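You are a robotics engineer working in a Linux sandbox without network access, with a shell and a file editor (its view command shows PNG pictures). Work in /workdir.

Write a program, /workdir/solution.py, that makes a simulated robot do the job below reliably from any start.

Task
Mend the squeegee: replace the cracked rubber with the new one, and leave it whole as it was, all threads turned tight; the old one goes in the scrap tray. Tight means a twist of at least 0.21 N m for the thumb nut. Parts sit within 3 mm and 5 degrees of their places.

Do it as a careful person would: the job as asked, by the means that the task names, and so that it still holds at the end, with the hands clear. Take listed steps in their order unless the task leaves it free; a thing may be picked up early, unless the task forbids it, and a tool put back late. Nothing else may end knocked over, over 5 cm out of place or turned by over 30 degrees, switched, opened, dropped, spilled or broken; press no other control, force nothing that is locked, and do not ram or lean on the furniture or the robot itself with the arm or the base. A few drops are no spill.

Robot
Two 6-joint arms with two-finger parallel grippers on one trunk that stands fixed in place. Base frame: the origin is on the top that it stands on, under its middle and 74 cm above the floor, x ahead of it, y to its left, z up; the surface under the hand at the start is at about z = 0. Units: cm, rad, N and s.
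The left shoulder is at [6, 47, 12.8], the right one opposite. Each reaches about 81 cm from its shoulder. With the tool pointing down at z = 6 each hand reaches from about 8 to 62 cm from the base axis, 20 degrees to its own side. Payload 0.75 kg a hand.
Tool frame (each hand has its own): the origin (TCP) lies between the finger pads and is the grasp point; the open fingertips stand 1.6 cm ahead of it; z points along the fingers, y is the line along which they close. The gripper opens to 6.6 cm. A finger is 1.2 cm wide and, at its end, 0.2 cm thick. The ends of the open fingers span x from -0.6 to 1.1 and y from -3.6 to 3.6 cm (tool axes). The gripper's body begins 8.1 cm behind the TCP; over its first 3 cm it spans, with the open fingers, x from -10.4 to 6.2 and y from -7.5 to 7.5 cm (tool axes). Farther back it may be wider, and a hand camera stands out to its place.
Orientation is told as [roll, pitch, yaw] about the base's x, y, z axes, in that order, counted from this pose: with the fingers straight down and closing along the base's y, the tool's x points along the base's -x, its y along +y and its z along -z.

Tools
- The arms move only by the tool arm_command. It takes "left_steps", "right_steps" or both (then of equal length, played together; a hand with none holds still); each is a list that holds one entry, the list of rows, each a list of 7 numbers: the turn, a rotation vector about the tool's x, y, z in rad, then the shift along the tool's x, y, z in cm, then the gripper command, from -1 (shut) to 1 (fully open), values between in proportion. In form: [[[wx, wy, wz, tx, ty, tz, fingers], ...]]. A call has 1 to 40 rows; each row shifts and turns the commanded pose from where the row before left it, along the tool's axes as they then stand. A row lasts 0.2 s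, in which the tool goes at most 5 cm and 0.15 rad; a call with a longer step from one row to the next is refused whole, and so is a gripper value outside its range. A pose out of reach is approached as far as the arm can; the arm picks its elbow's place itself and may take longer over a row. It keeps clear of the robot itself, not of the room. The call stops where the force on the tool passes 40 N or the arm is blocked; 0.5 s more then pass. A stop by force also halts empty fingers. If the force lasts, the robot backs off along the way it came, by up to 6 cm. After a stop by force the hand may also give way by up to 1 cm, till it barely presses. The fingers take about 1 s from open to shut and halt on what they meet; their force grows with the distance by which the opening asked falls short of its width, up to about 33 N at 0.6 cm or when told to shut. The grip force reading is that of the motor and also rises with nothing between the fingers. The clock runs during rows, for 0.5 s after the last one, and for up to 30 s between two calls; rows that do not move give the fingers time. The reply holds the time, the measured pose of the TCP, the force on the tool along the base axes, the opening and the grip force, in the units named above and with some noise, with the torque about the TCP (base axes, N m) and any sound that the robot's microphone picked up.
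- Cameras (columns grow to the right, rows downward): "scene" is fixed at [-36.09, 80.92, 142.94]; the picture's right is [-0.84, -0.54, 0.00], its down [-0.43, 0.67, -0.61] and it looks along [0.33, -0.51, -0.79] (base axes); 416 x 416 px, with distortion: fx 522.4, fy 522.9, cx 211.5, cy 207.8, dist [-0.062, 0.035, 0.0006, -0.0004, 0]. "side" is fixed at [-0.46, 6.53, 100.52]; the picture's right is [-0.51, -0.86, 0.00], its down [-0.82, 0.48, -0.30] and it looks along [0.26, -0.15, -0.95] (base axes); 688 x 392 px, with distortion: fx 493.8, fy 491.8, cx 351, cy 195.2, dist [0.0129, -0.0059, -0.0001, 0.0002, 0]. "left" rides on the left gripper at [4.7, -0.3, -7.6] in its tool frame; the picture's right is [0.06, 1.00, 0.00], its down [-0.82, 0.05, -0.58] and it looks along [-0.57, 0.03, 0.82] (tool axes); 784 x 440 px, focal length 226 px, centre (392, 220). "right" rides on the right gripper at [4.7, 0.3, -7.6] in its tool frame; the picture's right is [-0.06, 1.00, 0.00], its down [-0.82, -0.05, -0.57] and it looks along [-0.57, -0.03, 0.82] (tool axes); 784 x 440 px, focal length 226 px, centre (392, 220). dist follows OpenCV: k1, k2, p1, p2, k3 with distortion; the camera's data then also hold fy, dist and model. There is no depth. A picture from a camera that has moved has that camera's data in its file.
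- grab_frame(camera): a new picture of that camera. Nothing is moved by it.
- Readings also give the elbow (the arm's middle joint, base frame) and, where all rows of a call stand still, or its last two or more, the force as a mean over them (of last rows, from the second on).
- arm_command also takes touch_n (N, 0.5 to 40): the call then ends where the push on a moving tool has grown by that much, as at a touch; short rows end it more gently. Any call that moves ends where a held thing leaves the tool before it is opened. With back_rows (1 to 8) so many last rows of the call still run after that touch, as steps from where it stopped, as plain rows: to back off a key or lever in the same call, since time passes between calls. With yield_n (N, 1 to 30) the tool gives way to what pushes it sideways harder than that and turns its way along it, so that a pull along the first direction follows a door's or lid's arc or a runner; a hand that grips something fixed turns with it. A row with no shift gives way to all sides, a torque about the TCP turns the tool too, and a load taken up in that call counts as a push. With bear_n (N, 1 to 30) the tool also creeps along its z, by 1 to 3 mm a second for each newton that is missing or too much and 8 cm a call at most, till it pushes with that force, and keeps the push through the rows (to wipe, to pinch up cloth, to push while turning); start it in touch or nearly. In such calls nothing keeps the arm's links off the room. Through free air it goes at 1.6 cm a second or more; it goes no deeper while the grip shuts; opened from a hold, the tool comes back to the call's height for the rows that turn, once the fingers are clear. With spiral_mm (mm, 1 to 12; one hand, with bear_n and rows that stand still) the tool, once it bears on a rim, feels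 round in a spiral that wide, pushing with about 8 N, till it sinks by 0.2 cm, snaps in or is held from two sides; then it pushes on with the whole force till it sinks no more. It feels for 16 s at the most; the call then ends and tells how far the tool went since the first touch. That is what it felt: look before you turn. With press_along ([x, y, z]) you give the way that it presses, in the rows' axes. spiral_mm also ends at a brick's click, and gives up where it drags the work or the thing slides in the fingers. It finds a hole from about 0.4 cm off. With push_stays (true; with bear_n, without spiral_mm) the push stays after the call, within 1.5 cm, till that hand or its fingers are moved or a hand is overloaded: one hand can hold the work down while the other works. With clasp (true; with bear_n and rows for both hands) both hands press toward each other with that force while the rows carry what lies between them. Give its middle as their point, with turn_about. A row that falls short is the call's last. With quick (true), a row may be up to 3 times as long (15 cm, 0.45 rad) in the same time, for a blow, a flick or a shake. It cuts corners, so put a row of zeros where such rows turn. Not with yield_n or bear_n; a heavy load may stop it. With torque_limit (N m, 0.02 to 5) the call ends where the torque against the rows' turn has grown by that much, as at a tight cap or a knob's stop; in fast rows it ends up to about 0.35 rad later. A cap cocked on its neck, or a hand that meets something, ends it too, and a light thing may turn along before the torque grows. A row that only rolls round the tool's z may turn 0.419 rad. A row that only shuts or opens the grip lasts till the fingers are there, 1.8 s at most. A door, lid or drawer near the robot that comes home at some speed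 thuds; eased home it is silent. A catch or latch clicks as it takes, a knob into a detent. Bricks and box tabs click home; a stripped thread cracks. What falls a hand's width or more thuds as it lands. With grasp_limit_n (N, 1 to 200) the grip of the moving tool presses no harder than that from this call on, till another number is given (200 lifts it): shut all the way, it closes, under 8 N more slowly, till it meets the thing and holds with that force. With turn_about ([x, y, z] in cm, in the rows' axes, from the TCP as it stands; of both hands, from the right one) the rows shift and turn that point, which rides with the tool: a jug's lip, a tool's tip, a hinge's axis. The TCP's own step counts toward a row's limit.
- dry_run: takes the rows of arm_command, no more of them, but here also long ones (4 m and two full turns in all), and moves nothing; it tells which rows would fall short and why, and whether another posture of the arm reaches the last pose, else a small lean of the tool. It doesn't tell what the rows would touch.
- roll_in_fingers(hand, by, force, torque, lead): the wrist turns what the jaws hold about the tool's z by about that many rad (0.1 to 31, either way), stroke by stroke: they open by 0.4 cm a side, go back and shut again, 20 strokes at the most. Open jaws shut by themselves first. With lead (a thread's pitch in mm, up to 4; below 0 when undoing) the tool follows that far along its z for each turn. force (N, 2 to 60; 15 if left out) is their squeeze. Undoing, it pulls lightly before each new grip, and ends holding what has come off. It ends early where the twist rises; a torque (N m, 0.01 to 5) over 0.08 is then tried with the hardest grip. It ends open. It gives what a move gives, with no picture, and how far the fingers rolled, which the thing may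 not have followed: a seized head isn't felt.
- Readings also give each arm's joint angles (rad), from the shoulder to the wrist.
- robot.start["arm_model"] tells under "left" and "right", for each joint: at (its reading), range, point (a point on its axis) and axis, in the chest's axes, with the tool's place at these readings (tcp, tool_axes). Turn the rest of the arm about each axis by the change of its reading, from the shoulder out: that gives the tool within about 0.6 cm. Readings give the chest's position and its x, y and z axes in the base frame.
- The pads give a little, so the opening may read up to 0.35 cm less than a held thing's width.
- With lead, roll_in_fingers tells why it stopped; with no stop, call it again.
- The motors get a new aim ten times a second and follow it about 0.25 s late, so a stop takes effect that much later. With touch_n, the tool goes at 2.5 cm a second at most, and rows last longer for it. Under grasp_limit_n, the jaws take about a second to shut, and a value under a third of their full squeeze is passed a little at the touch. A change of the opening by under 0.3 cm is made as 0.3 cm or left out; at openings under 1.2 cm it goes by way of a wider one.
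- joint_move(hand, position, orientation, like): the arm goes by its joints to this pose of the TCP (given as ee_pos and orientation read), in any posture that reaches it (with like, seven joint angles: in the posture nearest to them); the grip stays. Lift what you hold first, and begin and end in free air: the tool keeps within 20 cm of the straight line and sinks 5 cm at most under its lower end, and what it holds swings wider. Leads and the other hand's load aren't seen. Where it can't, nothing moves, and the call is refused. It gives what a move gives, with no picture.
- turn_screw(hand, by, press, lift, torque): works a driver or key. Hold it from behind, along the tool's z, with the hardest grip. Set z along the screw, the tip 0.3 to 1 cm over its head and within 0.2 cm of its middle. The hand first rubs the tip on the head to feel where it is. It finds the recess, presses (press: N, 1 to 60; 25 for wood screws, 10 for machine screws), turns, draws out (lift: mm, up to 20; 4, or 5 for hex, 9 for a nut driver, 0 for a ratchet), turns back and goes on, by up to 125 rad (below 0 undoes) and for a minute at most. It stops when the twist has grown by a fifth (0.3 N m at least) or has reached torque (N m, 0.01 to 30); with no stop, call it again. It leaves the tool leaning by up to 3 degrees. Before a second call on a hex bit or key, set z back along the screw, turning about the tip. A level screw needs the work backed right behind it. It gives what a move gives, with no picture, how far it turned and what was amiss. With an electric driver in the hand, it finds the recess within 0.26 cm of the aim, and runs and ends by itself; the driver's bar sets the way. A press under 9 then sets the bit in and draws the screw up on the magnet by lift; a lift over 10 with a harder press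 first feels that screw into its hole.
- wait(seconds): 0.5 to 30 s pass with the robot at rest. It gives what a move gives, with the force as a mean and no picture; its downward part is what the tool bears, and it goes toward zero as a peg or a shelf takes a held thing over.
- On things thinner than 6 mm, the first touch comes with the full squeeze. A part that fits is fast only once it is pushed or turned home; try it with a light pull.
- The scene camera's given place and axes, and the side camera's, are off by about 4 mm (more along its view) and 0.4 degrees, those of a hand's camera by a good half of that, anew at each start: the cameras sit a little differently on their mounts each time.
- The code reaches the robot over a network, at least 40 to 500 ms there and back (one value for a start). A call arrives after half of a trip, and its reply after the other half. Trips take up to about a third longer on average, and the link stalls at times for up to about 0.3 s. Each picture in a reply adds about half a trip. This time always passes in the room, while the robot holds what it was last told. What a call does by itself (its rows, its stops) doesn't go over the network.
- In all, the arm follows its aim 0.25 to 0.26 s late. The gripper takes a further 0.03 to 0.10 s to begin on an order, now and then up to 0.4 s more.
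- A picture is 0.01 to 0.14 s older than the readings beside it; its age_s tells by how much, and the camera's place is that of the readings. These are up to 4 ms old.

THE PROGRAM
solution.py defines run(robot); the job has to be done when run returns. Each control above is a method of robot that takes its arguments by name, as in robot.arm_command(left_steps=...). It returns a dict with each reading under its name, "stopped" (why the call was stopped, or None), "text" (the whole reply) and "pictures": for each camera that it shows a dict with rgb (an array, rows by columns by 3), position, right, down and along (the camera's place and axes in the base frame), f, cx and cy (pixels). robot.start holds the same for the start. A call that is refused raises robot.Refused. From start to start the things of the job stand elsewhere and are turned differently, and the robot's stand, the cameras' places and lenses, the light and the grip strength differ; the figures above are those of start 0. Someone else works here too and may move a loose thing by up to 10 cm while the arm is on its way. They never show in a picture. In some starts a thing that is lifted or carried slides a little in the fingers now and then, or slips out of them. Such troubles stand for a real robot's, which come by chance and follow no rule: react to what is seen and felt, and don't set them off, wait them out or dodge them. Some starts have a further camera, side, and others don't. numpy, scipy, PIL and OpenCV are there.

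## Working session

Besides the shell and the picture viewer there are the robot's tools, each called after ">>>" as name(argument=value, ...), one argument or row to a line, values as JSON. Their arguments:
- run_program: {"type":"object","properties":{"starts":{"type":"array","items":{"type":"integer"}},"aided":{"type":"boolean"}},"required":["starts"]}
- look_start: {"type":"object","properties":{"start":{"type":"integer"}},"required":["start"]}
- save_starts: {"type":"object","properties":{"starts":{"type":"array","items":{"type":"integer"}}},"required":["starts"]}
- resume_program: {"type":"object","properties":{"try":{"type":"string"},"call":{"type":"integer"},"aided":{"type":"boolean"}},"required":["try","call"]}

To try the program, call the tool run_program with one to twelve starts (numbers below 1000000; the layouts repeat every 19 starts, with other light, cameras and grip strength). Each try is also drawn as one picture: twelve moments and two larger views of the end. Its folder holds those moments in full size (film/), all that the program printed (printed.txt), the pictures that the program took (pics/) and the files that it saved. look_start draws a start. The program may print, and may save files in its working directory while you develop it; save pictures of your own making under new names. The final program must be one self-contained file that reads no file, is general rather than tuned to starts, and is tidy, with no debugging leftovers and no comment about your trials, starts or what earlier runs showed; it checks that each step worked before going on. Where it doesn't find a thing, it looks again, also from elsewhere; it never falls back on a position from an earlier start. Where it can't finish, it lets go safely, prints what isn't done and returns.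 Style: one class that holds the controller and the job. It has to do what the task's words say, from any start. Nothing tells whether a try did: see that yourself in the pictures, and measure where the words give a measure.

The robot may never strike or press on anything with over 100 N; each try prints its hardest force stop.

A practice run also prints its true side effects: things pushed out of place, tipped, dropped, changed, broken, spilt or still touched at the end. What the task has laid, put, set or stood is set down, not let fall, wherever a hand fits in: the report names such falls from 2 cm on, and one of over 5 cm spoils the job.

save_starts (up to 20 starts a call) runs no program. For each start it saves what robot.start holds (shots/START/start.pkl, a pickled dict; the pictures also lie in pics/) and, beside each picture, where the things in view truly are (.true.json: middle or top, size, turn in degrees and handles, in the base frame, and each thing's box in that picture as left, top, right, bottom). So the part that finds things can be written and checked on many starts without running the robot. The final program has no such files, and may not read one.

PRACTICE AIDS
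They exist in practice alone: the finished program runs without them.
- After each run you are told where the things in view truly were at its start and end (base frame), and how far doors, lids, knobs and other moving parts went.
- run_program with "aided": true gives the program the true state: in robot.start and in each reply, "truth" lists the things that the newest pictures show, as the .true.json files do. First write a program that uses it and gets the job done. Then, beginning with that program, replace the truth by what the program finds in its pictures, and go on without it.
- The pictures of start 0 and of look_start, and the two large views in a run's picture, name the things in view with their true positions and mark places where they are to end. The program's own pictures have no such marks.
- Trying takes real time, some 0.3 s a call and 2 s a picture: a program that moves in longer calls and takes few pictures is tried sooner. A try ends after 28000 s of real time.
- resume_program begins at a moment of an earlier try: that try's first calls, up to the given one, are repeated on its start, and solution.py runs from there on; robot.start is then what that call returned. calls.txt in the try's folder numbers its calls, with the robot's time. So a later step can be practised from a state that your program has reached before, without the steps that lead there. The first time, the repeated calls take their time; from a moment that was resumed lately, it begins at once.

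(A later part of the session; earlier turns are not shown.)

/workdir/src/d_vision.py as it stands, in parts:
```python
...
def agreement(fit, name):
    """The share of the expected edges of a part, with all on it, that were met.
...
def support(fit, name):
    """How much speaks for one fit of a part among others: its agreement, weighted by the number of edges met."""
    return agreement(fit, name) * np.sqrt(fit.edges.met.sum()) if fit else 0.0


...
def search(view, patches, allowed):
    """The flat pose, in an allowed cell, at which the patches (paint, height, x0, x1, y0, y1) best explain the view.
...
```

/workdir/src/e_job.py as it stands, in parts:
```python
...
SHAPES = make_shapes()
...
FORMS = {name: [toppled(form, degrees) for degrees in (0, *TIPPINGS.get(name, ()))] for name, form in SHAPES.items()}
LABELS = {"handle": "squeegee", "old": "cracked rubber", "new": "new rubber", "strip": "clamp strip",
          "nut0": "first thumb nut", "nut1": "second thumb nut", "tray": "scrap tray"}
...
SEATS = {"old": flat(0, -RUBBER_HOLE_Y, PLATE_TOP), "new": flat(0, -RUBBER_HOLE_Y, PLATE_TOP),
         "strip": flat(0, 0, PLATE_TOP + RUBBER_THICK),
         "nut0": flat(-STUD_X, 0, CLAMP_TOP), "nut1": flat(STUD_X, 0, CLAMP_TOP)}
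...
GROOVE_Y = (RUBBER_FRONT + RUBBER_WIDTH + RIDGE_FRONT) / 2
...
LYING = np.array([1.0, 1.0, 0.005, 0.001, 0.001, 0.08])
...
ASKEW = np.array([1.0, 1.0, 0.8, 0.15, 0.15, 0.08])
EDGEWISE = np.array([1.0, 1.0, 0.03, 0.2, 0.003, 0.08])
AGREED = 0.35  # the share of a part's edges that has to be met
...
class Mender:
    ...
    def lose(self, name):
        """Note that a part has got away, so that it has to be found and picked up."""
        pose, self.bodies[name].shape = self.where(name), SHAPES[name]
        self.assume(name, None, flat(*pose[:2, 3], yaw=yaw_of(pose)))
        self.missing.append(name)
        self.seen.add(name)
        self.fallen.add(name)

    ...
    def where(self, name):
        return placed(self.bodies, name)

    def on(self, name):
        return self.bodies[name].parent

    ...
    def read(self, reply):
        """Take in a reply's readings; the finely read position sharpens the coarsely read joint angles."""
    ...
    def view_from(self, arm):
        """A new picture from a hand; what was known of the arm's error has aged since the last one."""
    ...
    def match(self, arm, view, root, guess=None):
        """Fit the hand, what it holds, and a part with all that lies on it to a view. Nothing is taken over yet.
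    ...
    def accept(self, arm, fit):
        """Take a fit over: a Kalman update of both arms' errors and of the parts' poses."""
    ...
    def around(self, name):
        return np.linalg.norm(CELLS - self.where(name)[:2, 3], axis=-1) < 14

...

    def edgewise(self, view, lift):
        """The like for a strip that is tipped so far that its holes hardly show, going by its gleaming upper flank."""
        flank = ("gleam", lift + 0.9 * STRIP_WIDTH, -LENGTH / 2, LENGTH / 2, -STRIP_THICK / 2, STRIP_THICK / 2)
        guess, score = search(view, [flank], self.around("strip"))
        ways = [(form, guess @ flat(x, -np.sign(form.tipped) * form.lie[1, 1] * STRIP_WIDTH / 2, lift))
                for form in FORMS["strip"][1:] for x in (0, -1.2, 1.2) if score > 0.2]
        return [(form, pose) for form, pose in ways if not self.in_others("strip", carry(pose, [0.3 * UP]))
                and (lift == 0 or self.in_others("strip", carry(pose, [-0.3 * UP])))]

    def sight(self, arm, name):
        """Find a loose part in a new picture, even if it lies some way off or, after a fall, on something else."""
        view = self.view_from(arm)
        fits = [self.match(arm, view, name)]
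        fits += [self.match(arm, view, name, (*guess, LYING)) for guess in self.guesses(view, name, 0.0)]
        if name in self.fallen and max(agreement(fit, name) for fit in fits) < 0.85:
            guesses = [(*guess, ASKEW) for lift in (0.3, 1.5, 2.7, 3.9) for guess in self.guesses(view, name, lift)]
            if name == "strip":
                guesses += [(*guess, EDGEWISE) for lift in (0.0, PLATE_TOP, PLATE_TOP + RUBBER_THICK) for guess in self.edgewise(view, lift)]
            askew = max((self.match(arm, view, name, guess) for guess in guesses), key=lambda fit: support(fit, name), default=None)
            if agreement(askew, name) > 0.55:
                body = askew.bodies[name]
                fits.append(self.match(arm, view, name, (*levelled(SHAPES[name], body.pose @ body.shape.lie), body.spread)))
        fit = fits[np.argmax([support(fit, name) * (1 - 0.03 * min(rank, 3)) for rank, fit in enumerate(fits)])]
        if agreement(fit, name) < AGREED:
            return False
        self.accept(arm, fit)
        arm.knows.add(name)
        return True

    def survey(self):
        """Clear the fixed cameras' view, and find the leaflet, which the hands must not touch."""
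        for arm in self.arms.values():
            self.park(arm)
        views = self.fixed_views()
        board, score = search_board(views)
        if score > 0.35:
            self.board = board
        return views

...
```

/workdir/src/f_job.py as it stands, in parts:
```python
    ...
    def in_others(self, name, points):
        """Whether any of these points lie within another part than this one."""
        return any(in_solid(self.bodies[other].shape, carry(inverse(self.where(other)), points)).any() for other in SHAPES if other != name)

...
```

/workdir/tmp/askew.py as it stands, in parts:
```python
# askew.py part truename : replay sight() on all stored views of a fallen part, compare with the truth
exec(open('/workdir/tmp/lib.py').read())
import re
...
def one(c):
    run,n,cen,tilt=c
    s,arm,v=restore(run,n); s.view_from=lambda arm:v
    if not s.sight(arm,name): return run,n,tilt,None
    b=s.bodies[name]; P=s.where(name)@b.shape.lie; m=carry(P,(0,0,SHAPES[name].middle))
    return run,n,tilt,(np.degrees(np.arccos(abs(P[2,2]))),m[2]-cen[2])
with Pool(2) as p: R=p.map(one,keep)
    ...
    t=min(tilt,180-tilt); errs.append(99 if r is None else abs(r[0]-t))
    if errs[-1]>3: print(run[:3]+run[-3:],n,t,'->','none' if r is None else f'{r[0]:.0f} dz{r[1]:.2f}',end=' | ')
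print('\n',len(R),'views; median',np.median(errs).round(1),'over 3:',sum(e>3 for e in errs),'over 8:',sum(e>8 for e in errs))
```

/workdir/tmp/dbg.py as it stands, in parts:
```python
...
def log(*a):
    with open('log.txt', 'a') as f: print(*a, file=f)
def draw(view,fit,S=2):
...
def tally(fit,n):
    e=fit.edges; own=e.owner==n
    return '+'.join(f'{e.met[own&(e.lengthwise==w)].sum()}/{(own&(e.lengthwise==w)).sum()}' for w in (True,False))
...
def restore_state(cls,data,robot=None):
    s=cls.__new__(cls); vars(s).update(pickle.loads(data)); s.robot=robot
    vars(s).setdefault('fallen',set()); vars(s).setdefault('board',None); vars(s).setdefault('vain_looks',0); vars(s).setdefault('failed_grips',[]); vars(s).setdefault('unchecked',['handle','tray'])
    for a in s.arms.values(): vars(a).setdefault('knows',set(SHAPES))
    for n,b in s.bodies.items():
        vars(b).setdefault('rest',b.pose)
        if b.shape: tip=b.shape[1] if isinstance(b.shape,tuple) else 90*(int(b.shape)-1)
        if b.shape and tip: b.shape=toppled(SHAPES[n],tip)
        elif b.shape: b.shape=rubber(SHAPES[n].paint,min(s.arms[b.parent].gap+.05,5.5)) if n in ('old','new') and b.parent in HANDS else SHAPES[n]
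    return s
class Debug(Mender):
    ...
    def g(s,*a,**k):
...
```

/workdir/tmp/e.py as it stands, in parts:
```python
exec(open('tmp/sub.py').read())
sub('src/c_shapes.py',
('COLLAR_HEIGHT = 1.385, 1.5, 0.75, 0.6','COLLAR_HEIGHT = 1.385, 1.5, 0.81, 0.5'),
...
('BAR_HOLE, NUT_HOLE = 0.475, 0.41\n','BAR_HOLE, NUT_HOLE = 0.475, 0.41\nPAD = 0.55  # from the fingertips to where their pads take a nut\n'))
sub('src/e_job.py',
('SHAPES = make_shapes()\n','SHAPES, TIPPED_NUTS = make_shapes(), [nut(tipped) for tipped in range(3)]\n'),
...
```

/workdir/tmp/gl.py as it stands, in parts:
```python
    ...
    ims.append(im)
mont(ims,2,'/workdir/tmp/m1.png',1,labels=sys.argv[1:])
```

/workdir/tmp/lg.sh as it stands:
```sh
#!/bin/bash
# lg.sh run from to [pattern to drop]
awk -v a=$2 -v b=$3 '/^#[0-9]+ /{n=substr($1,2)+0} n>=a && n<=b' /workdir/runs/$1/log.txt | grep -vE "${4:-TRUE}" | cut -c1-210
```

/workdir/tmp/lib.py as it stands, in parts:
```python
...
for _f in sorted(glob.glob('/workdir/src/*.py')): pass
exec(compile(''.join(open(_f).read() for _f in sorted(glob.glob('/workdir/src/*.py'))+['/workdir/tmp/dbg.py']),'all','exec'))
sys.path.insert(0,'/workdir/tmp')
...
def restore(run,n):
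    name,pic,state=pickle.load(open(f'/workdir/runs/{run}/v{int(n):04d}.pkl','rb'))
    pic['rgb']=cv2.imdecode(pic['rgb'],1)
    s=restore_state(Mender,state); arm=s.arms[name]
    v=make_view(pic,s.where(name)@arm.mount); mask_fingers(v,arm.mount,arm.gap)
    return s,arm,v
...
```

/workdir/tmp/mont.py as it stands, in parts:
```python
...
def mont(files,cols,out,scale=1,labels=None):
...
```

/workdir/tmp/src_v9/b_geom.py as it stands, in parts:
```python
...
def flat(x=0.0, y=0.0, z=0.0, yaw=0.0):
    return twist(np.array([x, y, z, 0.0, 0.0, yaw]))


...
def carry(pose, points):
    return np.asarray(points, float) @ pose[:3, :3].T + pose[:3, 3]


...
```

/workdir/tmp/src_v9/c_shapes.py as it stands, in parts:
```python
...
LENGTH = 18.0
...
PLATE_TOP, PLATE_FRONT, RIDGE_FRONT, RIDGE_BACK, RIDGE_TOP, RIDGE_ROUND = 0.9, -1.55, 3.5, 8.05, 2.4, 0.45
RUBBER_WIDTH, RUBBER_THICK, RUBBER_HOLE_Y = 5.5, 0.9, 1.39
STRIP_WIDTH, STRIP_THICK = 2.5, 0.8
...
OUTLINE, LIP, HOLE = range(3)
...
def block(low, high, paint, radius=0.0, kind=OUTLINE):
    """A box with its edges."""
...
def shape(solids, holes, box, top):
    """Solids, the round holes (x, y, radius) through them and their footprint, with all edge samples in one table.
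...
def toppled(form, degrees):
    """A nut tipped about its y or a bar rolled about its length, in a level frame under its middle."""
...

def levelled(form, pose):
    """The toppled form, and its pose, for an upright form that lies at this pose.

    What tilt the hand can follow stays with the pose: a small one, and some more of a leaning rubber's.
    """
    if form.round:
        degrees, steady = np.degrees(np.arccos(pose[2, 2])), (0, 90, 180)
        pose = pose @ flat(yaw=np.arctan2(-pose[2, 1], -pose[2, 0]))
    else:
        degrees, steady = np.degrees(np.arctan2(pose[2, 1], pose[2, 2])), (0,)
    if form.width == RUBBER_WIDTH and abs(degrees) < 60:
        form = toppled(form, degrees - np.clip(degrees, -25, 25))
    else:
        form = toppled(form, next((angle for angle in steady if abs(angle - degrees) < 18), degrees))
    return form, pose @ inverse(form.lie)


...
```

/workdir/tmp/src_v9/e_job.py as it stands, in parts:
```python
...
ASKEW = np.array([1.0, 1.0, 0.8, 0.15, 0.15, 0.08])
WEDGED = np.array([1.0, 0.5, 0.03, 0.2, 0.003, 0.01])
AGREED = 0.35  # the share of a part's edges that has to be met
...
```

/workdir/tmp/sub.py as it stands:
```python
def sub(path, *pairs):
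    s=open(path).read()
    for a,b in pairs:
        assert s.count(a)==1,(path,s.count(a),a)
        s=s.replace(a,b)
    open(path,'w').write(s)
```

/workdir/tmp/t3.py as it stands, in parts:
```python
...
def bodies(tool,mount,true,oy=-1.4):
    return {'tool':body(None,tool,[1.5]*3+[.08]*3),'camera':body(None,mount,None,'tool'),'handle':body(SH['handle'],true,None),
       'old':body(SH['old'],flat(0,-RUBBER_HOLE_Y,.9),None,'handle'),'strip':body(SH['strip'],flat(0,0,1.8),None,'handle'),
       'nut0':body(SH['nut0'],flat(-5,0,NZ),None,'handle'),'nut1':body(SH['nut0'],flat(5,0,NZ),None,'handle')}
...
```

```bash
cd /workdir && export OMP_NUM_THREADS=1 && python - <<'E'
exec(open('tmp/sub.py').read())
import re
s=open('src/e_job.py').read()
a=s.index('    def edgewise('); b=s.index('    def sight(')
s=s[:a]+'''    def edgewise(self, view):
        """The like for a strip that is tipped too far to show its holes: in the groove, or where its upper flank gleams."""
        lines = [self.where("handle") @ flat(x, GROOVE_Y, PLATE_TOP) for x in range(-6, 7, 2)]
        for lift in (0.0, PLATE_TOP, PLATE_TOP + RUBBER_THICK):
            flank = ("gleam", lift + 0.9 * STRIP_WIDTH, -LENGTH / 2, LENGTH / 2, -STRIP_THICK / 2, STRIP_THICK / 2)
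            guess, score = search(view, [flank], self.around("strip"))
            if score > 0.2 and not self.in_others("strip", carry(guess, [(0, 0, lift + 0.3)])):
                lines += [guess @ flat(x, 0, lift) for x in (0, -1.2, 1.2)]
                break
        return list(product(FORMS["strip"][1:], lines))

'''+s[b:]
s=s.replace('''(*guess, EDGEWISE) for lift in (0.0, PLATE_TOP, PLATE_TOP + RUBBER_THICK) for guess in self.edgewise(view, lift)]''','''(*guess, EDGEWISE) for guess in self.edgewise(view)]''')
open('src/e_job.py','w').write(s)
s=open('tmp/askew.py').read()
s=s.replace("    if not s.sight(arm,name)","    acc=s.accept; sup=[]\n    s.accept=lambda arm,f:(sup.append(support(f,name)),acc(arm,f))\n    if not s.sight(arm,name)")
s=s.replace("m[2]-cen[2])","m[2]-cen[2],sup[0],np.linalg.norm(m[:2]-cen[:2]))").replace("dz{r[1]:.2f}'","dz{r[1]:.1f} xy{r[3]:.1f} s{r[2]:.1f}'")
s+="print('supports of good',sorted(round(r[2],1) for (_,_,_,r),e in zip(R,errs) if e<=3)[:12])\n"
open('tmp/askew.py','w').write(s)
E
python tmp/askew.py strip clamp | sed 's/np.float64//g'
```

```text
031120 310 47.0 -> 55 dz0.1 xy0.5 s7.9 | 032120 312 47.0 -> 52 dz-0.2 xy0.7 s7.8 | 033120 312 47.0 -> 52 dz-0.2 xy0.7 s7.6 | 034120 312 47.0 -> 55 dz0.1 xy0.5 s7.1 | 035132 479 45.0 -> 55 dz-0.2 xy0.9 s6.2 | 035132 498 45.0 -> 52 dz-0.0 xy0.2 s11.6 | 035134 439 7.0 -> none | 035134 444 7.0 -> none | 035136 529 30.0 -> 10 dz-0.0 xy0.1 s8.9 | 035138 465 15.0 -> 29 dz-0.9 xy0.7 s5.6 | 038132 617 26.0 -> 20 dz-0.4 xy0.5 s8.8 | 043132 483 45.0 -> 57 dz-0.2 xy0.3 s10.9 | 044132 483 45.0 -> 58 dz-0.2 xy1.3 s11.2 | 045200 446 67.0 -> 64 dz-0.0 xy0.6 s13.0 | 045200 449 67.0 -> none | 045200 504 90.0 -> 75 dz0.0 xy0.8 s8.7 | 045200 507 90.0 -> none | 045201 538 90.0 -> none | 045201 541 90.0 ->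 none | 045202 400 8.0 -> none | 045205 445 90.0 -> none | 045205 448 90.0 -> 82 dz0.0 xy2.2 s9.5 | 045207 452 8.0 -> 3 dz-0.8 xy0.2 s10.8 | 
 82 views; median 1.3 over 3: 23 over 8: 16
supports of good [(5.3), (6.4), (6.5), (6.6), (6.6), (6.6), (6.6), (6.7), (6.8), (6.8), (6.8), (6.8)]
```

```bash
cd /workdir && export OMP_NUM_THREADS=1 && python - <<'E'
exec(open('tmp/sub.py').read())
s=open('src/e_job.py').read()
a=s.index('    def edgewise('); b=s.index('    def sight(')
s=s[:a]+'''    def edgewise(self, view):
        """Guesses for a strip whose holes hardly show: wedged in the groove, or on its edge where its upper flank gleams."""
        guesses = [(form, self.where("handle") @ flat(x, GROOVE_Y, PLATE_TOP), WEDGED) for form in FORMS["strip"][1:] for x in range(-6, 7, 2)]
        standing = toppled(SHAPES["strip"], 90)
        for lift in (0.0, PLATE_TOP, PLATE_TOP + RUBBER_THICK):
            line, score = search(view, [("gleam", lift + STRIP_WIDTH, *standing.box)], self.around("strip"))
            if score > 0.2 and not self.in_others("strip", carry(line, [(0, 0, lift + 0.3)])):
                return guesses + [(standing, line @ flat(x, y, lift), LYING) for x, y in product((0, -1.2, 1.2), (0, -0.4, 0.4))]
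        return guesses

'''+s[b:]
s=s.replace('''[(*guess, EDGEWISE) for guess in self.edgewise(view)]''','''self.edgewise(view)''')
s=s.replace('EDGEWISE = np.array([1.0, 1.0, 0.03, 0.2, 0.003, 0.08])','WEDGED = np.array([1.0, 0.5, 0.03, 0.2, 0.003, 0.01])')
open('src/e_job.py','w').write(s)
E
python tmp/askew.py strip clamp | sed 's/np.float64//g'
cat > tmp/gl2.py <<'E'
exec(open('/workdir/tmp/lib.py').read())
ims=[]
for p in sys.argv[1:]:
    run,n=p.split('/'); run=run[:3]+'_start'+run[3:]
    s,arm,v=restore(run,n)
    fs=[s.match(arm,v,'strip',g) for g in s.edgewise(v) if g[0].tipped==90]
    fs=[f for f in fs if f]
    print(p,' '.join(f'{tally(f,"strip")}:{support(f,"strip"):.1f}' for f in fs))
    if fs:
        f=max(fs,key=lambda f:f.edges.met.sum()); im=draw(v,f,3); c=(f.edges.pixel.mean(0)*3).astype(int)
        x0=np.clip(c[0]-450,0,im.shape[1]-900); y0=np.clip(c[1]-300,0,im.shape[0]-600)
        ims.append(im[y0:y0+600,x0:x0+900])
mont(ims,2,'/workdir/tmp/m1.png',1,labels=sys.argv[1:])
E
python tmp/gl2.py 045200/504 045200/507 045205/445 045201/538
```

```text
031120 310 47.0 -> 55 dz0.1 xy0.6 s7.8 | 032120 312 47.0 -> 52 dz-0.2 xy0.7 s7.6 | 033120 312 47.0 -> 54 dz0.1 xy0.6 s7.4 | 034120 312 47.0 -> 54 dz0.1 xy0.6 s7.3 | 035132 479 45.0 -> 52 dz-0.2 xy1.0 s6.3 | 035132 498 45.0 -> none | 035134 439 7.0 -> none | 035134 444 7.0 -> none | 035136 529 30.0 -> 10 dz-0.0 xy0.1 s8.9 | 035138 465 15.0 -> 22 dz-0.6 xy0.2 s7.4 | 038132 617 26.0 -> 20 dz-0.4 xy0.5 s8.8 | 043132 483 45.0 -> 56 dz-0.2 xy0.2 s10.9 | 044132 483 45.0 -> 56 dz-0.2 xy1.3 s11.1 | 045200 449 67.0 -> 90 dz0.8 xy0.2 s10.0 | 045201 538 90.0 -> none | 045201 541 90.0 -> none | 045202 377 11.0 -> none | 045202 400 8.0 -> none | 045205 445 90.0 -> none | 045207 452 8.0 -> none | 
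 82 views; median 1.1 over 3: 20 over 8: 13
supports of good [(5.3), (6.4), (6.5), (6.6), (6.6), (6.6), (6.6), (6.7), (6.8), (6.8), (6.8), (6.8)]
045200/504 134/180+3/10:8.7 136/180+3/11:8.9 131/180+3/12:8.4 128/180+3/9:8.1 128/180+4/9:8.2 129/180+4/9:8.3 123/180+1/15:0.7 128/180+2/14:8.1 119/180+1/14:7.2
045200/507 164/180+0/9:11.7 164/180+0/9:11.7 164/180+0/9:11.7 157/180+1/2:11.0 156/180+1/2:10.9 157/180+1/2:11.0 164/180+3/9:11.8 159/180+2/9:11.2 164/180+3/9:11.8
045205/445 88/178+10/54:1.8 88/178+10/54:1.8 88/178+10/54:1.8 90/188+4/44:0.9 29/156+8/28:1.1 94/191+3/44:0.7 88/178+10/54:1.8 24/165+15/39:0.9 88/178+10/54:1.8
045201/538 154/180+2/25:1.0 157/180+2/25:1.0 54/171+4/30:1.0 176/180+8/21:5.2 176/180+8/21:5.2 171/180+1/23:0.6 142/180+5/21:2.9 141/180+5/21:2.9 46/171+12/28:2.0
```

View /workdir/tmp/m1.png

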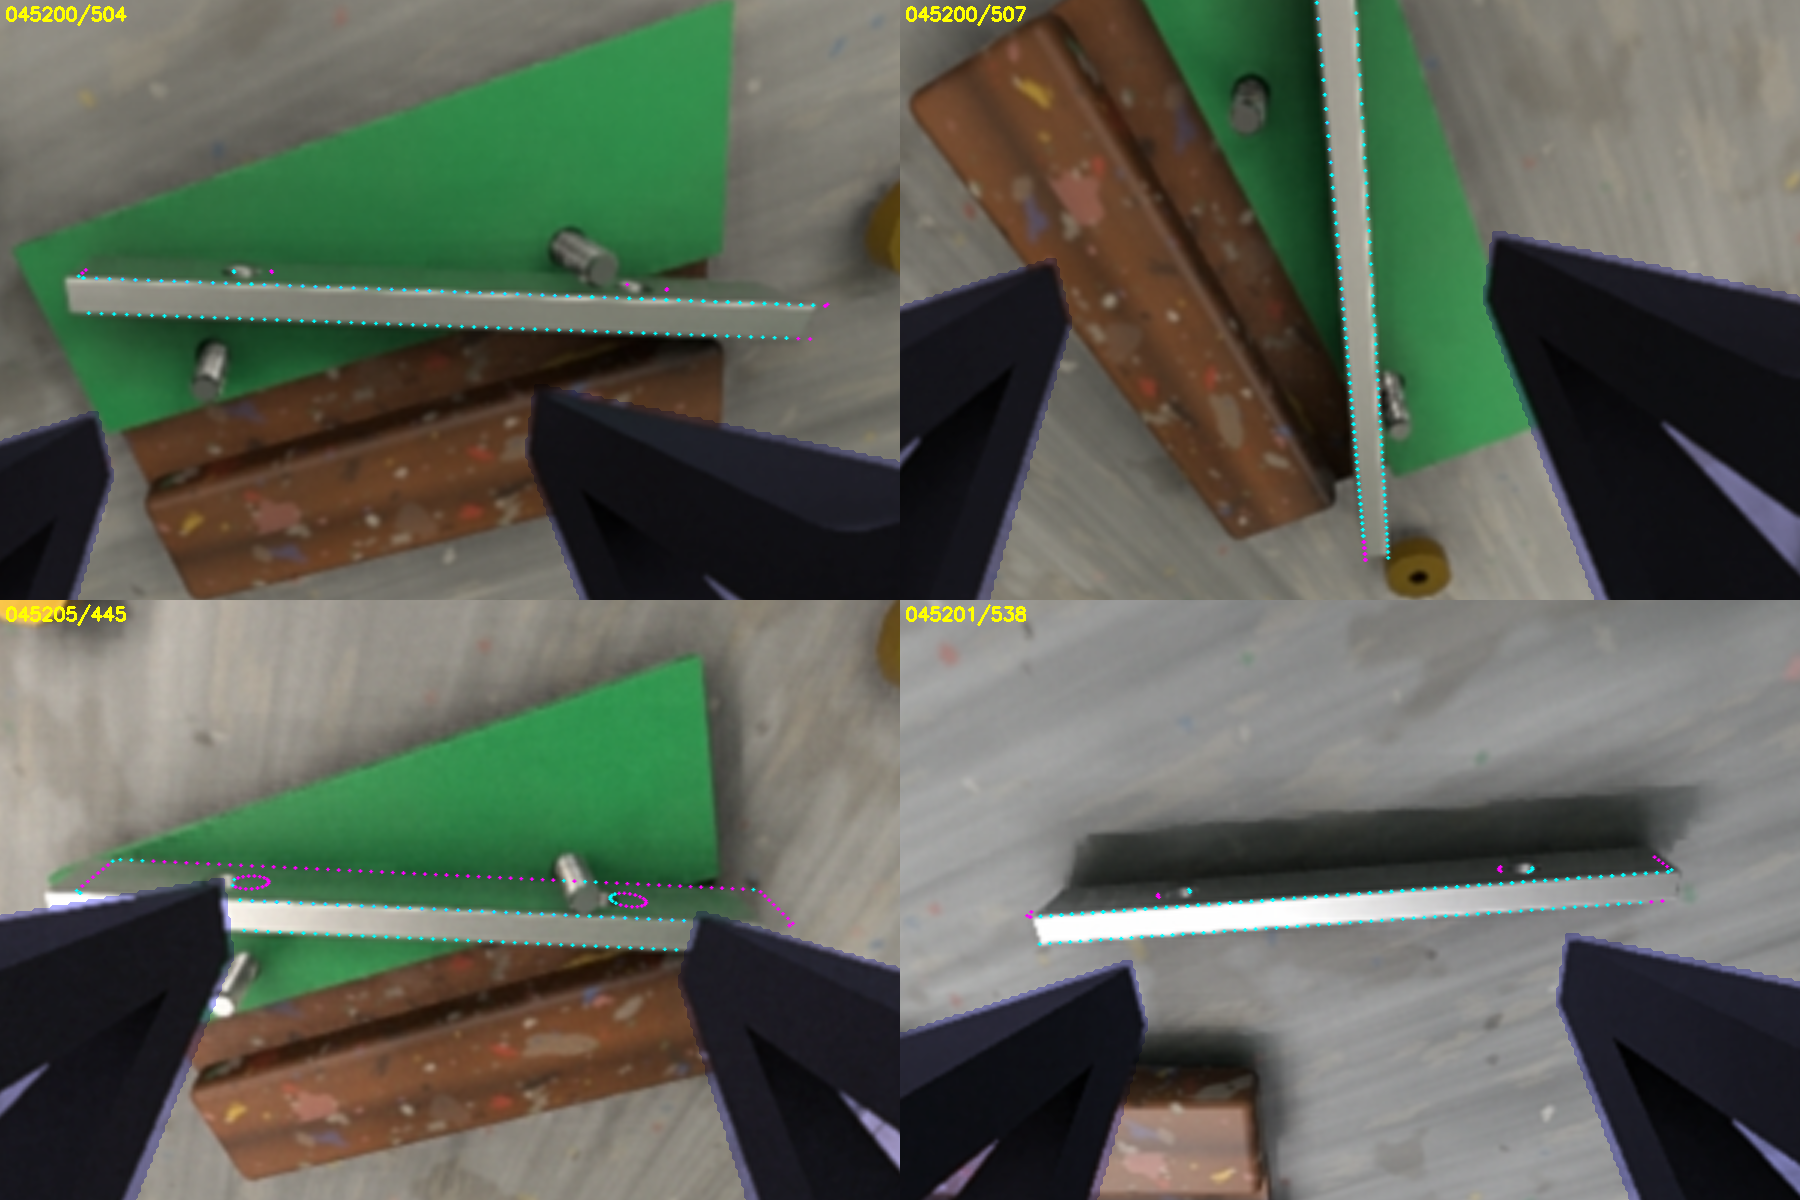

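```bash
cd /workdir && cat > tmp/slips.py <<'E'
import re,glob,collections
C=collections.Counter(); runs=0; seen=set()
for f in sorted(glob.glob('/workdir/runs/0*/log.txt')):
    T=open(f).read(); run=f.split('/')[-2]
    if 'DROP' in T or '== find tray @' not in T[:6000]: continue
    st=run.split('start')[1]
    if st in seen or T.count('\n#')<450: continue
    seen.add(st); runs+=1
    L=T.split('\n')
    for i,l in enumerate(L):
        m=re.match(r'== lose (\w+)',l)
        if m:
            n=m[1]; r='none'
            for x in L[i:i+200]:
                k=re.match(r'\s+'+n+r'(~-?\d+)? None \[(.*)\]',x)
                if k:
                    v=[float(a) for a in k[2].split(',')]
                    r=('tipped'+k[1] if k[1] else 'flat' if max(abs(v[3]),abs(v[4]))<3 else 'tilted')+(' raised' if v[2]>.3 else ''); break
            C[n.rstrip('01'),r]+=1
print(runs,'starts'); 
for k in sorted(C): print(k,C[k])
E
python tmp/slips.py
```

```text
58 starts
('new', 'flat') 5
('new', 'tilted raised') 1
('nut', 'flat') 5
('nut', 'flat raised') 1
('nut', 'none') 1
('nut', 'tilted raised') 2
('nut', 'tipped~180') 1
('old', 'flat') 2
('old', 'flat raised') 5
('old', 'tilted raised') 1
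('old', 'tipped~-50 raised') 1
('strip', 'flat') 4
('strip', 'flat raised') 1
```

```bash
cd /workdir && export OMP_NUM_THREADS=1 && python - <<'E'
exec(open('tmp/sub.py').read())
s=open('src/e_job.py').read()
a=s.index('    def edgewise('); b=s.index('    def survey(')
s=s[:a]+'''    def fits_askew(self, arm, view, name):
        """The best fit, if there is a good one, of a fallen part that lies on or against something else."""
        guesses = [(*guess, ASKEW) for lift in (0.3, 1.5, 2.7, 3.9) for guess in self.guesses(view, name, lift)]
        if name == "strip":  # wedged in the groove it mirrors the ridge, and its holes hardly show
            guesses += [(form, self.where("handle") @ flat(x, GROOVE_Y, PLATE_TOP), WEDGED) for form in FORMS[name][1:] for x in range(-6, 7, 2)]
        best = max((self.match(arm, view, name, guess) for guess in guesses), key=lambda fit: support(fit, name), default=None)
        if agreement(best, name) < 0.55 or name == "strip" and support(best, name) < 6:
            return []
        body = best.bodies[name]
        return [self.match(arm, view, name, (*levelled(SHAPES[name], body.pose @ body.shape.lie), body.spread))]

    def fits_on_edge(self, arm, view):
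        """The good fits of the strip standing on the top or on a rubber, going by the gleam of its upper flank."""
        for lift in (0.0, SEATS["strip"][2, 3]):
            line, score = search(view, [("gleam", lift + STRIP_WIDTH, *ON_EDGE.box)], self.around("strip"))
            if score > 0.2 and not self.in_others("strip", carry(line, [(0, 0, lift + 0.3)])):
                fits = [self.match(arm, view, "strip", (ON_EDGE, line @ flat(x, 0, lift), LYING)) for x in (0, -1.2, 1.2)]
                return [fit for fit in fits if agreement(fit, "strip") > 0.8]
        return []

    def sight(self, arm, name):
        """Find a loose part in a new picture, even if it lies some way off or, after a fall, on something else."""
        view = self.view_from(arm)
        fits = [self.match(arm, view, name)]
        fits += [self.match(arm, view, name, (*guess, LYING)) for guess in self.guesses(view, name, 0.0)]
        if name in self.fallen and max(agreement(fit, name) for fit in fits) < 0.85:
            fits += self.fits_askew(arm, view, name)
            if name == "strip" and max(agreement(fit, name) for fit in fits) < AGREED:
                fits += self.fits_on_edge(arm, view)
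        fit = fits[np.argmax([support(fit, name) * (1 - 0.03 * min(rank, 3)) for rank, fit in enumerate(fits)])]
        if agreement(fit, name) < AGREED:
            return False
        self.accept(arm, fit)
        arm.knows.add(name)
        return True

'''+s[b:]
s=s.replace('''LABELS = {''','''ON_EDGE = on_edge(SHAPES["strip"])
LABELS = {''',1)
open('src/e_job.py','w').write(s)
sub('src/c_shapes.py',('''def levelled(form, pose):''','''def on_edge(strip):
    """The strip as it stands on a flank. Its faces mirror what is round it, so only the upper flank's lips count."""
    made = toppled(strip, 90)
    x0, x1, y0, y1 = made.box
    made.edges = shape([block((x0, y0, 0), (x1, y1, STRIP_WIDTH), strip.paint, kind=LIP)], [], made.box, STRIP_WIDTH).edges
    return made


def levelled(form, pose):'''))
sub('tmp/dbg.py',("        if b.shape and tip: b.shape=toppled","        if b.shape and n=='strip' and tip==90: b.shape=ON_EDGE\n        elif b.shape and tip: b.shape=toppled"))
E
python tmp/askew.py strip clamp | sed 's/np.float64//g'
cat > tmp/neg.py <<'E'
# askew and on-edge hypotheses on views in which the strip is NOT near
exec(open('/workdir/tmp/lib.py').read())
import re
from multiprocessing import Pool
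cases=[]
for f in sorted(glob.glob('/workdir/runs/037_*/log.txt')+glob.glob('/workdir/runs/046_*/log.txt')):
    L=open(f).read().split('\n'); run=f.split('/')[-2]
    cases+=[(run,int(re.match(r'#(\d+)',L[i+1])[1])) for i,l in enumerate(L) if re.match(r'== sight \w+ handle @',l)][4:9]
def one(c):
    s,arm,v=restore(*c)
    if s.on('strip') is not None: return None
    true=s.where('strip'); s.lose('strip'); s.bodies['strip'].pose=s.where('handle')
    a=s.fits_askew(arm,v,'strip'); e=s.fits_on_edge(arm,v)
    far=lambda fs:[round(float(support(f,'strip')),1) for f in fs if f and np.linalg.norm(f.bodies['strip'].pose[:2,3]-true[:2,3])>3]
    return c,far(a),far(e)
with Pool(2) as p: R=[r for r in p.map(one,cases) if r]
print(len(R),[r for r in R if r[1] or r[2]])
E
python tmp/neg.py
```

```text
031120 310 47.0 -> 55 dz0.1 xy0.6 s7.8 | 032120 312 47.0 -> 52 dz-0.2 xy0.7 s7.6 | 033120 312 47.0 -> 54 dz0.1 xy0.6 s7.4 | 034120 312 47.0 -> 54 dz0.1 xy0.6 s7.3 | 035132 479 45.0 -> 52 dz-0.2 xy1.0 s6.3 | 035132 498 45.0 -> 90 dz0.9 xy1.3 s8.8 | 035134 439 7.0 -> none | 035134 444 7.0 -> none | 035136 529 30.0 -> 10 dz-0.0 xy0.1 s8.9 | 035138 465 15.0 -> 22 dz-0.6 xy0.2 s7.4 | 038132 617 26.0 -> 20 dz-0.4 xy0.5 s8.8 | 043132 483 45.0 -> 56 dz-0.2 xy0.2 s10.9 | 044132 483 45.0 -> 56 dz-0.2 xy1.3 s11.1 | 045200 449 67.0 -> 90 dz0.8 xy0.2 s10.4 | 045201 541 90.0 -> none | 045202 377 11.0 -> none | 045202 400 8.0 -> none | 045207 452 8.0 -> none | 
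 82 views; median 1.0 over 3: 18 over 8: 11
supports of good [(5.3), (6.4), (6.5), (6.6), (6.6), (6.6), (6.6), (6.7), (6.8), (6.8), (6.8), (6.8)]
56 []
```

```bash
cd /workdir && tmp/lg.sh 045_start203 343 420 'TRUE (squee|new|cra|scr|thumb)|fit |  to |^ +(handle|new|old|nut)|grab|== (plan|sight)|-> True' | sed -E 's/q6 [-0-9.]+ //; s/Tz [-0-9.]+ //' | cut -c1-150 | awk '!/TRUE/ || $0!=p {print} /TRUE/{p=$0}' | head -90
```

```text
#343 t=652.2 r 3  pos [21.88, -19.26, 9.25] F [0.4, 1.7, -0.1] gap 1.11 0.2   
== lose strip @343
!! TROUBLE in deliver harness drop
== recover @343
== find strip @343
#344 t=654.4 r 3  pos [21.87, -19.28, 9.26] F [-0.5, -1.0, 0.8] gap 6.57 0.0   
#345 t=658.5 r 16  pos [20.29, -18.9, 13.42] F [0.0, 1.4, 0.9] gap 6.57 0.1   
      TRUE clamp strip [20.8, -16.7, 1.9] -98.0 28 [0.9, 2.8]
      TRUE lid [62.0, 74.0, 8.1] -80.0 0 [7.7, 8.6]
       strip~-28 None [20.75, -16.2, 0.96, -0.09, -0.21, -98.6]
== take_off strip @346
== push_clear strip @346
   -> right 1.42 cost 30.2 0.0 True
#347 t=662.4 r 3  pos [20.3, -18.9, 13.41] F [0.1, 0.3, 1.5] gap 6.57 0.1   
#348 t=666.5 r 16  pos [20.25, -17.99, 13.12] F [3.0, 3.9, 1.4] gap 6.57 0.1   
      TRUE clamp strip [20.8, -16.7, 1.9] -98.0 28 [0.9, 2.8]
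      TRUE lid [62.0, 74.0, 8.1] -80.0 0 [7.7, 8.6]
       strip~-28 None [20.72, -16.17, 0.97, -0.11, -0.26, -98.62]
#350 t=670.7 r 3  pos [20.25, -18.0, 13.1] F [0.1, 1.2, 0.3] gap 0.0 23.2   
#351 t=673.3 r 8  pos [22.08, -5.79, 8.66] F [-0.9, -2.1, 0.5] gap 0.0 23.2   
#352 t=675.3 r 6  pos [22.1, -5.78, 6.84] F [-0.3, -2.2, -0.8] gap 0.0 23.7   
#353 t=677.9 r 9  pos [22.14, -5.67, 3.49] F [-0.1, -1.0, 0.0] gap 0.0 23.9   
#354 t=681.7 r 15  pos [20.98, -12.44, 3.42] F [0.2, 3.1, -1.7] gap 0.0 23.1   
#355 t=684.1 r 8  pos [20.94, -12.43, 8.62] F [3.8, 6.7, 0.1] gap 0.0 23.9   
#356 t=686.3 r 3  pos [20.99, -12.41, 8.61] F [1.8, 3.1, -0.6] gap 6.55 0.1   
#357 t=688.5 r 7  pos [19.39, -22.95, 13.07] F [0.6, 2.9, 0.5] gap 6.55 0.0   
      TRUE clamp strip [19.9, -22.5, 1.8] -98.0 27 [0.9, 2.7]
      TRUE lid [62.0, 74.0, 8.1] -80.0 0 [7.7, 8.6]
       strip~-28 None [19.88, -22.01, 0.9, 1.7, 0.04, -98.73]
   -> right 1.42 cost 3.0 0.0 True
== approach right strip 1.41850636169262 .. @358
#359 t=692.7 r 3  pos [19.44, -22.9, 13.07] F [0.9, 1.5, 0.4] gap 3.65 0.1   
#360 t=694.6 r 5  pos [19.28, -23.85, 13.09] F [-1.4, -0.5, -1.2] gap 3.65 0.1   
      TRUE clamp strip [19.9, -22.5, 1.8] -98.0 27 [0.9, 2.7]
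      TRUE lid [62.0, 74.0, 8.1] -80.0 0 [7.7, 8.6]
       strip~-28 None [19.88, -22.01, 0.92, 1.57, -0.08, -98.68]
#362 t=698.7 r 6  pos [19.16, -25.2, 8.8] F [1.4, 3.1, -1.2] gap 3.65 0.0   
#363 t=700.7 r 6  pos [19.06, -25.22, 6.39] F [-0.8, 0.1, -0.4] gap 3.65 0.1   
      TRUE clamp strip [19.9, -22.5, 1.8] -98.0 27 [0.9, 2.7]
      TRUE lid [62.0, 74.0, 8.1] -80.0 0 [7.7, 8.6]
       strip~-28 None [19.88, -21.98, 0.9, 1.67, 0.2, -98.6]
#365 t=703.4 r 7  pos [19.22, -25.2, 4.0] F [-2.0, -1.7, 4.4] gap 3.61 0.0 STOP stopped in row 6 (right hand): the force on the tool passed its limit 
!! TROUBLE in approach the right arm was stopped (stopped in row 6 (right hand): the force on the tool passed its limit at 47 N (the readings are from
== recover @365
#366 t=705.8 r 8  pos [19.08, -25.24, 8.77] F [1.8, 0.9, -0.7] gap 3.65 0.2   ['stops so far: 1, the hardest at 47 N']
== take_off strip @366
== push_clear strip @366
   -> right 1.42 cost 9.0 0.0 True
   -> right 1.42 cost 9.0 0.0 True
== approach right strip 1.4206769075866437 .. @366
#367 t=707.4 r 3  pos [19.08, -25.25, 8.77] F [1.5, 2.4, 0.3] gap 3.65 0.0   ['stops so far: 1, the hardest at 47 N']
#368 t=709.4 r 6  pos [19.26, -23.73, 12.93] F [1.1, 2.2, -0.5] gap 3.65 0.1   ['stops so far: 1, the hardest at 47 N']
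      TRUE clamp strip [19.9, -22.5, 1.8] -98.0 27 [0.9, 2.7]
      TRUE lid [62.0, 74.0, 8.1] -80.0 0 [7.7, 8.6]
       strip~-28 None [19.89, -21.97, 0.9, 1.61, 0.08, -98.78]
#370 t=713.9 r 6  pos [19.1, -25.38, 8.73] F [-1.1, -2.6, -3.0] gap 3.65 0.0   ['stops so far: 1, the hardest at 47 N']
#371 t=715.9 r 6  pos [19.17, -25.22, 6.36] F [2.7, 4.4, -1.0] gap 3.65 0.1   ['stops so far: 1, the hardest at 47 N']
      TRUE clamp strip [19.9, -22.5, 1.8] -98.0 27 [0.9, 2.7]
      TRUE lid [62.0, 74.0, 8.1] -80.0 0 [7.7, 8.6]
       strip~-28 None [19.89, -21.97, 0.89, 1.75, 0.21, -98.71]
#373 t=718.4 r 7  pos [19.23, -25.31, 4.01] F [-3.7, -2.2, 7.1] gap 3.61 0.0 STOP stopped in row 6 (right hand): the force on the tool passed its limi
!! TROUBLE in approach the right arm was stopped (stopped in row 6 (right hand): the force on the tool passed its limit at 47 N (the readings are from
== recover @373
#374 t=720.8 r 8  pos [19.06, -25.41, 8.69] F [-3.8, -5.3, -2.5] gap 3.65 0.0   ['stops so far: 2, the hardest at 47 N']
== take_off strip @374
== push_clear strip @374
   -> right 1.42 cost 15.0 0.0 True
#375 t=722.7 r 3  pos [19.09, -25.38, 8.72] F [-4.0, -3.8, -2.0] gap 6.59 0.0   ['stops so far: 2, the hardest at 47 N']
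#376 t=724.8 r 6  pos [19.42, -23.68, 12.95] F [-0.5, -0.8, -1.1] gap 6.59 0.0   ['stops so far: 2, the hardest at 47 N']
      TRUE clamp strip [20.0, -22.5, 1.8] -98.0 27 [0.9, 2.7]
      TRUE lid [62.0, 74.0, 8.1] -80.0 0 [7.7, 8.6]
       strip~-28 None [19.9, -21.97, 0.89, 1.72, 0.08, -98.69]
#378 t=729.2 r 3  pos [19.43, -23.65, 12.96] F [-1.5, -2.6, -2.5] gap 0.0 22.4   ['stops so far: 2, the hardest at 47 N']
#379 t=731.7 r 8  pos [21.34, -11.29, 8.68] F [-0.4, 1.0, -2.0] gap 0.0 22.9   ['stops so far: 2, the hardest at 47 N']
#380 t=733.7 r 6  pos [21.32, -11.62, 6.88] F [-1.4, -4.1, -1.6] gap 0.0 23.6   ['stops so far: 2, the hardest at 47 N']
#381 t=736.4 r 9  pos [21.33, -11.45, 3.5] F [-0.7, -1.4, -0.3] gap 0.0 22.3   ['stops so far: 2, the hardest at 47 N']
#382 t=740.3 r 15  pos [20.15, -18.28, 3.13] F [2.3, 6.0, -1.6] gap 0.0 22.6   ['stops so far: 2, the hardest at 47 N']
#383 t=742.7 r 8  pos [20.05, -18.29, 8.66] F [0.0, -1.0, -1.4] gap 0.0 22.8   ['stops so far: 2, the hardest at 47 N']
#384 t=744.9 r 3  pos [20.05, -18.29, 8.66] F [0.7, 2.2, -0.2] gap 6.55 0.2   ['stops so far: 2, the hardest at 47 N']
#385 t=747.2 r 7  pos [18.51, -28.63, 13.07] F [-0.9, -1.2, -0.5] gap 6.55 0.0   ['stops so far: 2, the hardest at 47 N']
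      TRUE clamp strip [19.1, -28.5, 1.6] -98.0 26 [0.0, 3.1]
      TRUE lid [62.0, 74.0, 8.1] -80.0 0 [7.7, 8.6]
       strip~-28 None [18.96, -27.84, 0.67, 1.93, 4.09, -98.57]
   -> right 1.42 cost 13.5 0.0 True
== approach right strip 1.4211874282803871 .. @386
#387 t=751.3 r 3  pos [18.59, -28.61, 13.08] F [-1.4, -0.1, -1.4] gap 3.65 0.0   ['stops so far: 2, the hardest at 47 N']
#388 t=753.2 r 5  pos [18.34, -29.7, 12.99] F [-3.1, -2.6, -2.4] gap 3.65 0.0   ['stops so far: 2, the hardest at 47 N']
      TRUE clamp strip [19.1, -28.5, 1.6] -98.0 26 [0.0, 3.1]
      TRUE lid [62.0, 74.0, 8.1] -80.0 0 [7.7, 8.6]
       strip~-28 None [19.01, -27.87, 0.67, 2.27, 4.23, -98.49]
```

```bash
cd /workdir && tmp/lg.sh 045_start203 389 412 'TRUE (squee|new|cra|scr|thumb|lid)|fit |^ +(handle|new|old|nut)|grab|== (plan|sight)|-> True' | sed -E "s/q6 [-0-9.]+ //; s/Tz [-0-9.]+ //; s/\['stops.*//" | cut -c1-150 | awk '!/TRUE/ || $0!=p {print} /TRUE/{p=$0}' | head -56; grep -E "^ +handle None" runs/045_start203/log.txt | tail -1
```

```text
      TRUE clamp strip [19.1, -28.5, 1.6] -98.0 26 [0.0, 3.1]
       strip~-28 None [19.01, -27.87, 0.67, 2.27, 4.23, -98.49]
#390 t=757.7 r 6  pos [17.92, -33.91, 8.71] F [2.6, -0.5, -0.5] gap 3.65 0.0   
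     to [ 18.03 -33.92   8.7 ] miss [-2.1 -0.5  0.6] mm [  4. -11.  -3.]
#391 t=759.9 r 7  pos [17.88, -34.01, 5.7] F [0.1, 0.6, 0.9] gap 3.65 0.1   
     to [ 18.03 -33.92   5.64] miss [-1.4  0.3 -0.1] mm [-1. -5.  1.]
       strip~-28 None [19.04, -27.85, 0.64, 2.37, 4.37, -98.46]
#393 t=762.4 r 7  pos [17.97, -33.97, 3.12] F [3.1, 1.0, -1.6] gap 3.65 0.0 STOP stopped in row 5 (right hand): the force on the tool passed its limit
!! TROUBLE in approach the right arm was stopped (stopped in row 5 (right hand): the force on the tool passed its limit at 40 N (the readings are from
== recover @393
#394 t=764.9 r 8  pos [17.78, -34.05, 8.69] F [-0.1, -0.4, -1.3] gap 3.65 0.1   
     to [ 18.04 -33.72   8.7 ] miss [1.8 0.1 0.2] mm [-4.  4.  3.]
== take_off strip @394
== push_clear strip @394
   -> right 1.42 cost 15.1 0.0 True
#395 t=766.7 r 3  pos [17.78, -34.04, 8.69] F [-0.7, -0.1, 0.3] gap 6.55 0.1   
#396 t=768.8 r 6  pos [18.61, -29.56, 12.92] F [1.8, 0.9, 0.4] gap 6.55 0.0   
     to [ 18.82 -29.34  13.  ] miss [ 0.1 -0.9  1. ] mm [-5. 10.  1.]
       strip~-28 None [19.05, -27.85, 0.64, 2.43, 4.4, -98.51]
#398 t=773.2 r 3  pos [18.63, -29.52, 12.95] F [-0.1, 1.4, -1.6] gap 0.0 25.8   
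#399 t=775.5 r 7  pos [17.63, -38.05, 8.61] F [3.0, 3.5, -2.8] gap 0.0 25.6   
     to [ 17.69 -38.04   8.7 ] miss [-0.9 -0.7  1.1] mm [-3. -5. -4.]
#400 t=776.9 r 6  pos [17.3, -38.7, 6.64] F [-1.7, 0.9, 6.2] gap 0.0 25.4   
     to [ 17.29 -38.73   5.76] miss [-1.4 -1.  -8.6] mm [-1. -9.  2.]
#401 t=777.9 r 5  pos [17.28, -38.71, 6.61] F [-1.5, -0.1, 5.8] gap 0.0 25.1   
     to [ 17.29 -38.73   5.76] miss [-1.3 -0.8 -8.3] mm [-1. -9.  2.]
#402 t=779.0 r 5  pos [17.27, -38.74, 6.57] F [-2.5, -0.4, 5.3] gap 0.0 25.6   
     to [ 17.29 -38.73   5.76] miss [-1.  -0.8 -7.9] mm [-2. -8.  2.]
#403 t=780.2 r 5  pos [17.26, -38.75, 6.55] F [-2.2, 0.6, 4.6] gap 0.0 25.3   
     to [ 17.29 -38.73   5.76] miss [-0.9 -0.7 -7.7] mm [-3. -7.  2.]
#404 t=781.2 r 11  pos [17.25, -38.76, 6.54] F [-2.0, 0.0, 3.5] gap 0.0 25.9   
!! TROUBLE in push_clear the right arm fell short of its aim
== recover @404
#405 t=782.9 r 3  pos [17.27, -38.77, 6.44] F [-1.1, -2.8, 3.1] gap 1.07 0.0   
#406 t=785.0 r 6  pos [17.23, -38.69, 8.73] F [-0.2, -0.5, 3.9] gap 1.09 0.1   
     to [ 17.38 -38.68   8.7 ] miss [-0.6  0.  -0.2] mm [2. 3. 4.]
== take_off strip @406
== push_clear strip @406
   -> right 1.42 cost 15.2 0.0 True
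#407 t=787.4 r 3  pos [17.86, -38.67, 8.8] F [12.5, 3.6, 0.6] gap 6.38 0.1   
#408 t=789.7 r 7  pos [18.43, -29.49, 12.65] F [2.2, 5.1, 1.9] gap 6.57 0.0   
     to [ 18.83 -29.33  13.  ] miss [-0.3  1.   3.8] mm [-18.  22.  -1.]
       strip~-28 None [19.05, -27.86, 0.64, 2.42, 4.45, -98.49]
#410 t=794.1 r 3  pos [18.47, -29.53, 12.61] F [4.3, 6.3, 1.6] gap 0.0 25.2   
#411 t=796.4 r 7  pos [17.3, -38.38, 8.36] F [-3.2, -3.9, -4.2] gap 0.0 25.1   
     to [ 17.7  -38.06   8.7 ] miss [2.6 2.  3.6] mm [ 2.  0. -5.]
#412 t=797.8 r 6  pos [17.13, -38.72, 6.9] F [-1.1, 0.1, 5.9] gap 0.0 25.1   
     to [ 17.3  -38.75   5.76] miss [ -1.3   0.5 -11.2] mm [-11.   5.  -8.]
       handle None [18.76, -14.97, -0.0, -0.12, 0.09, -98.6]
```

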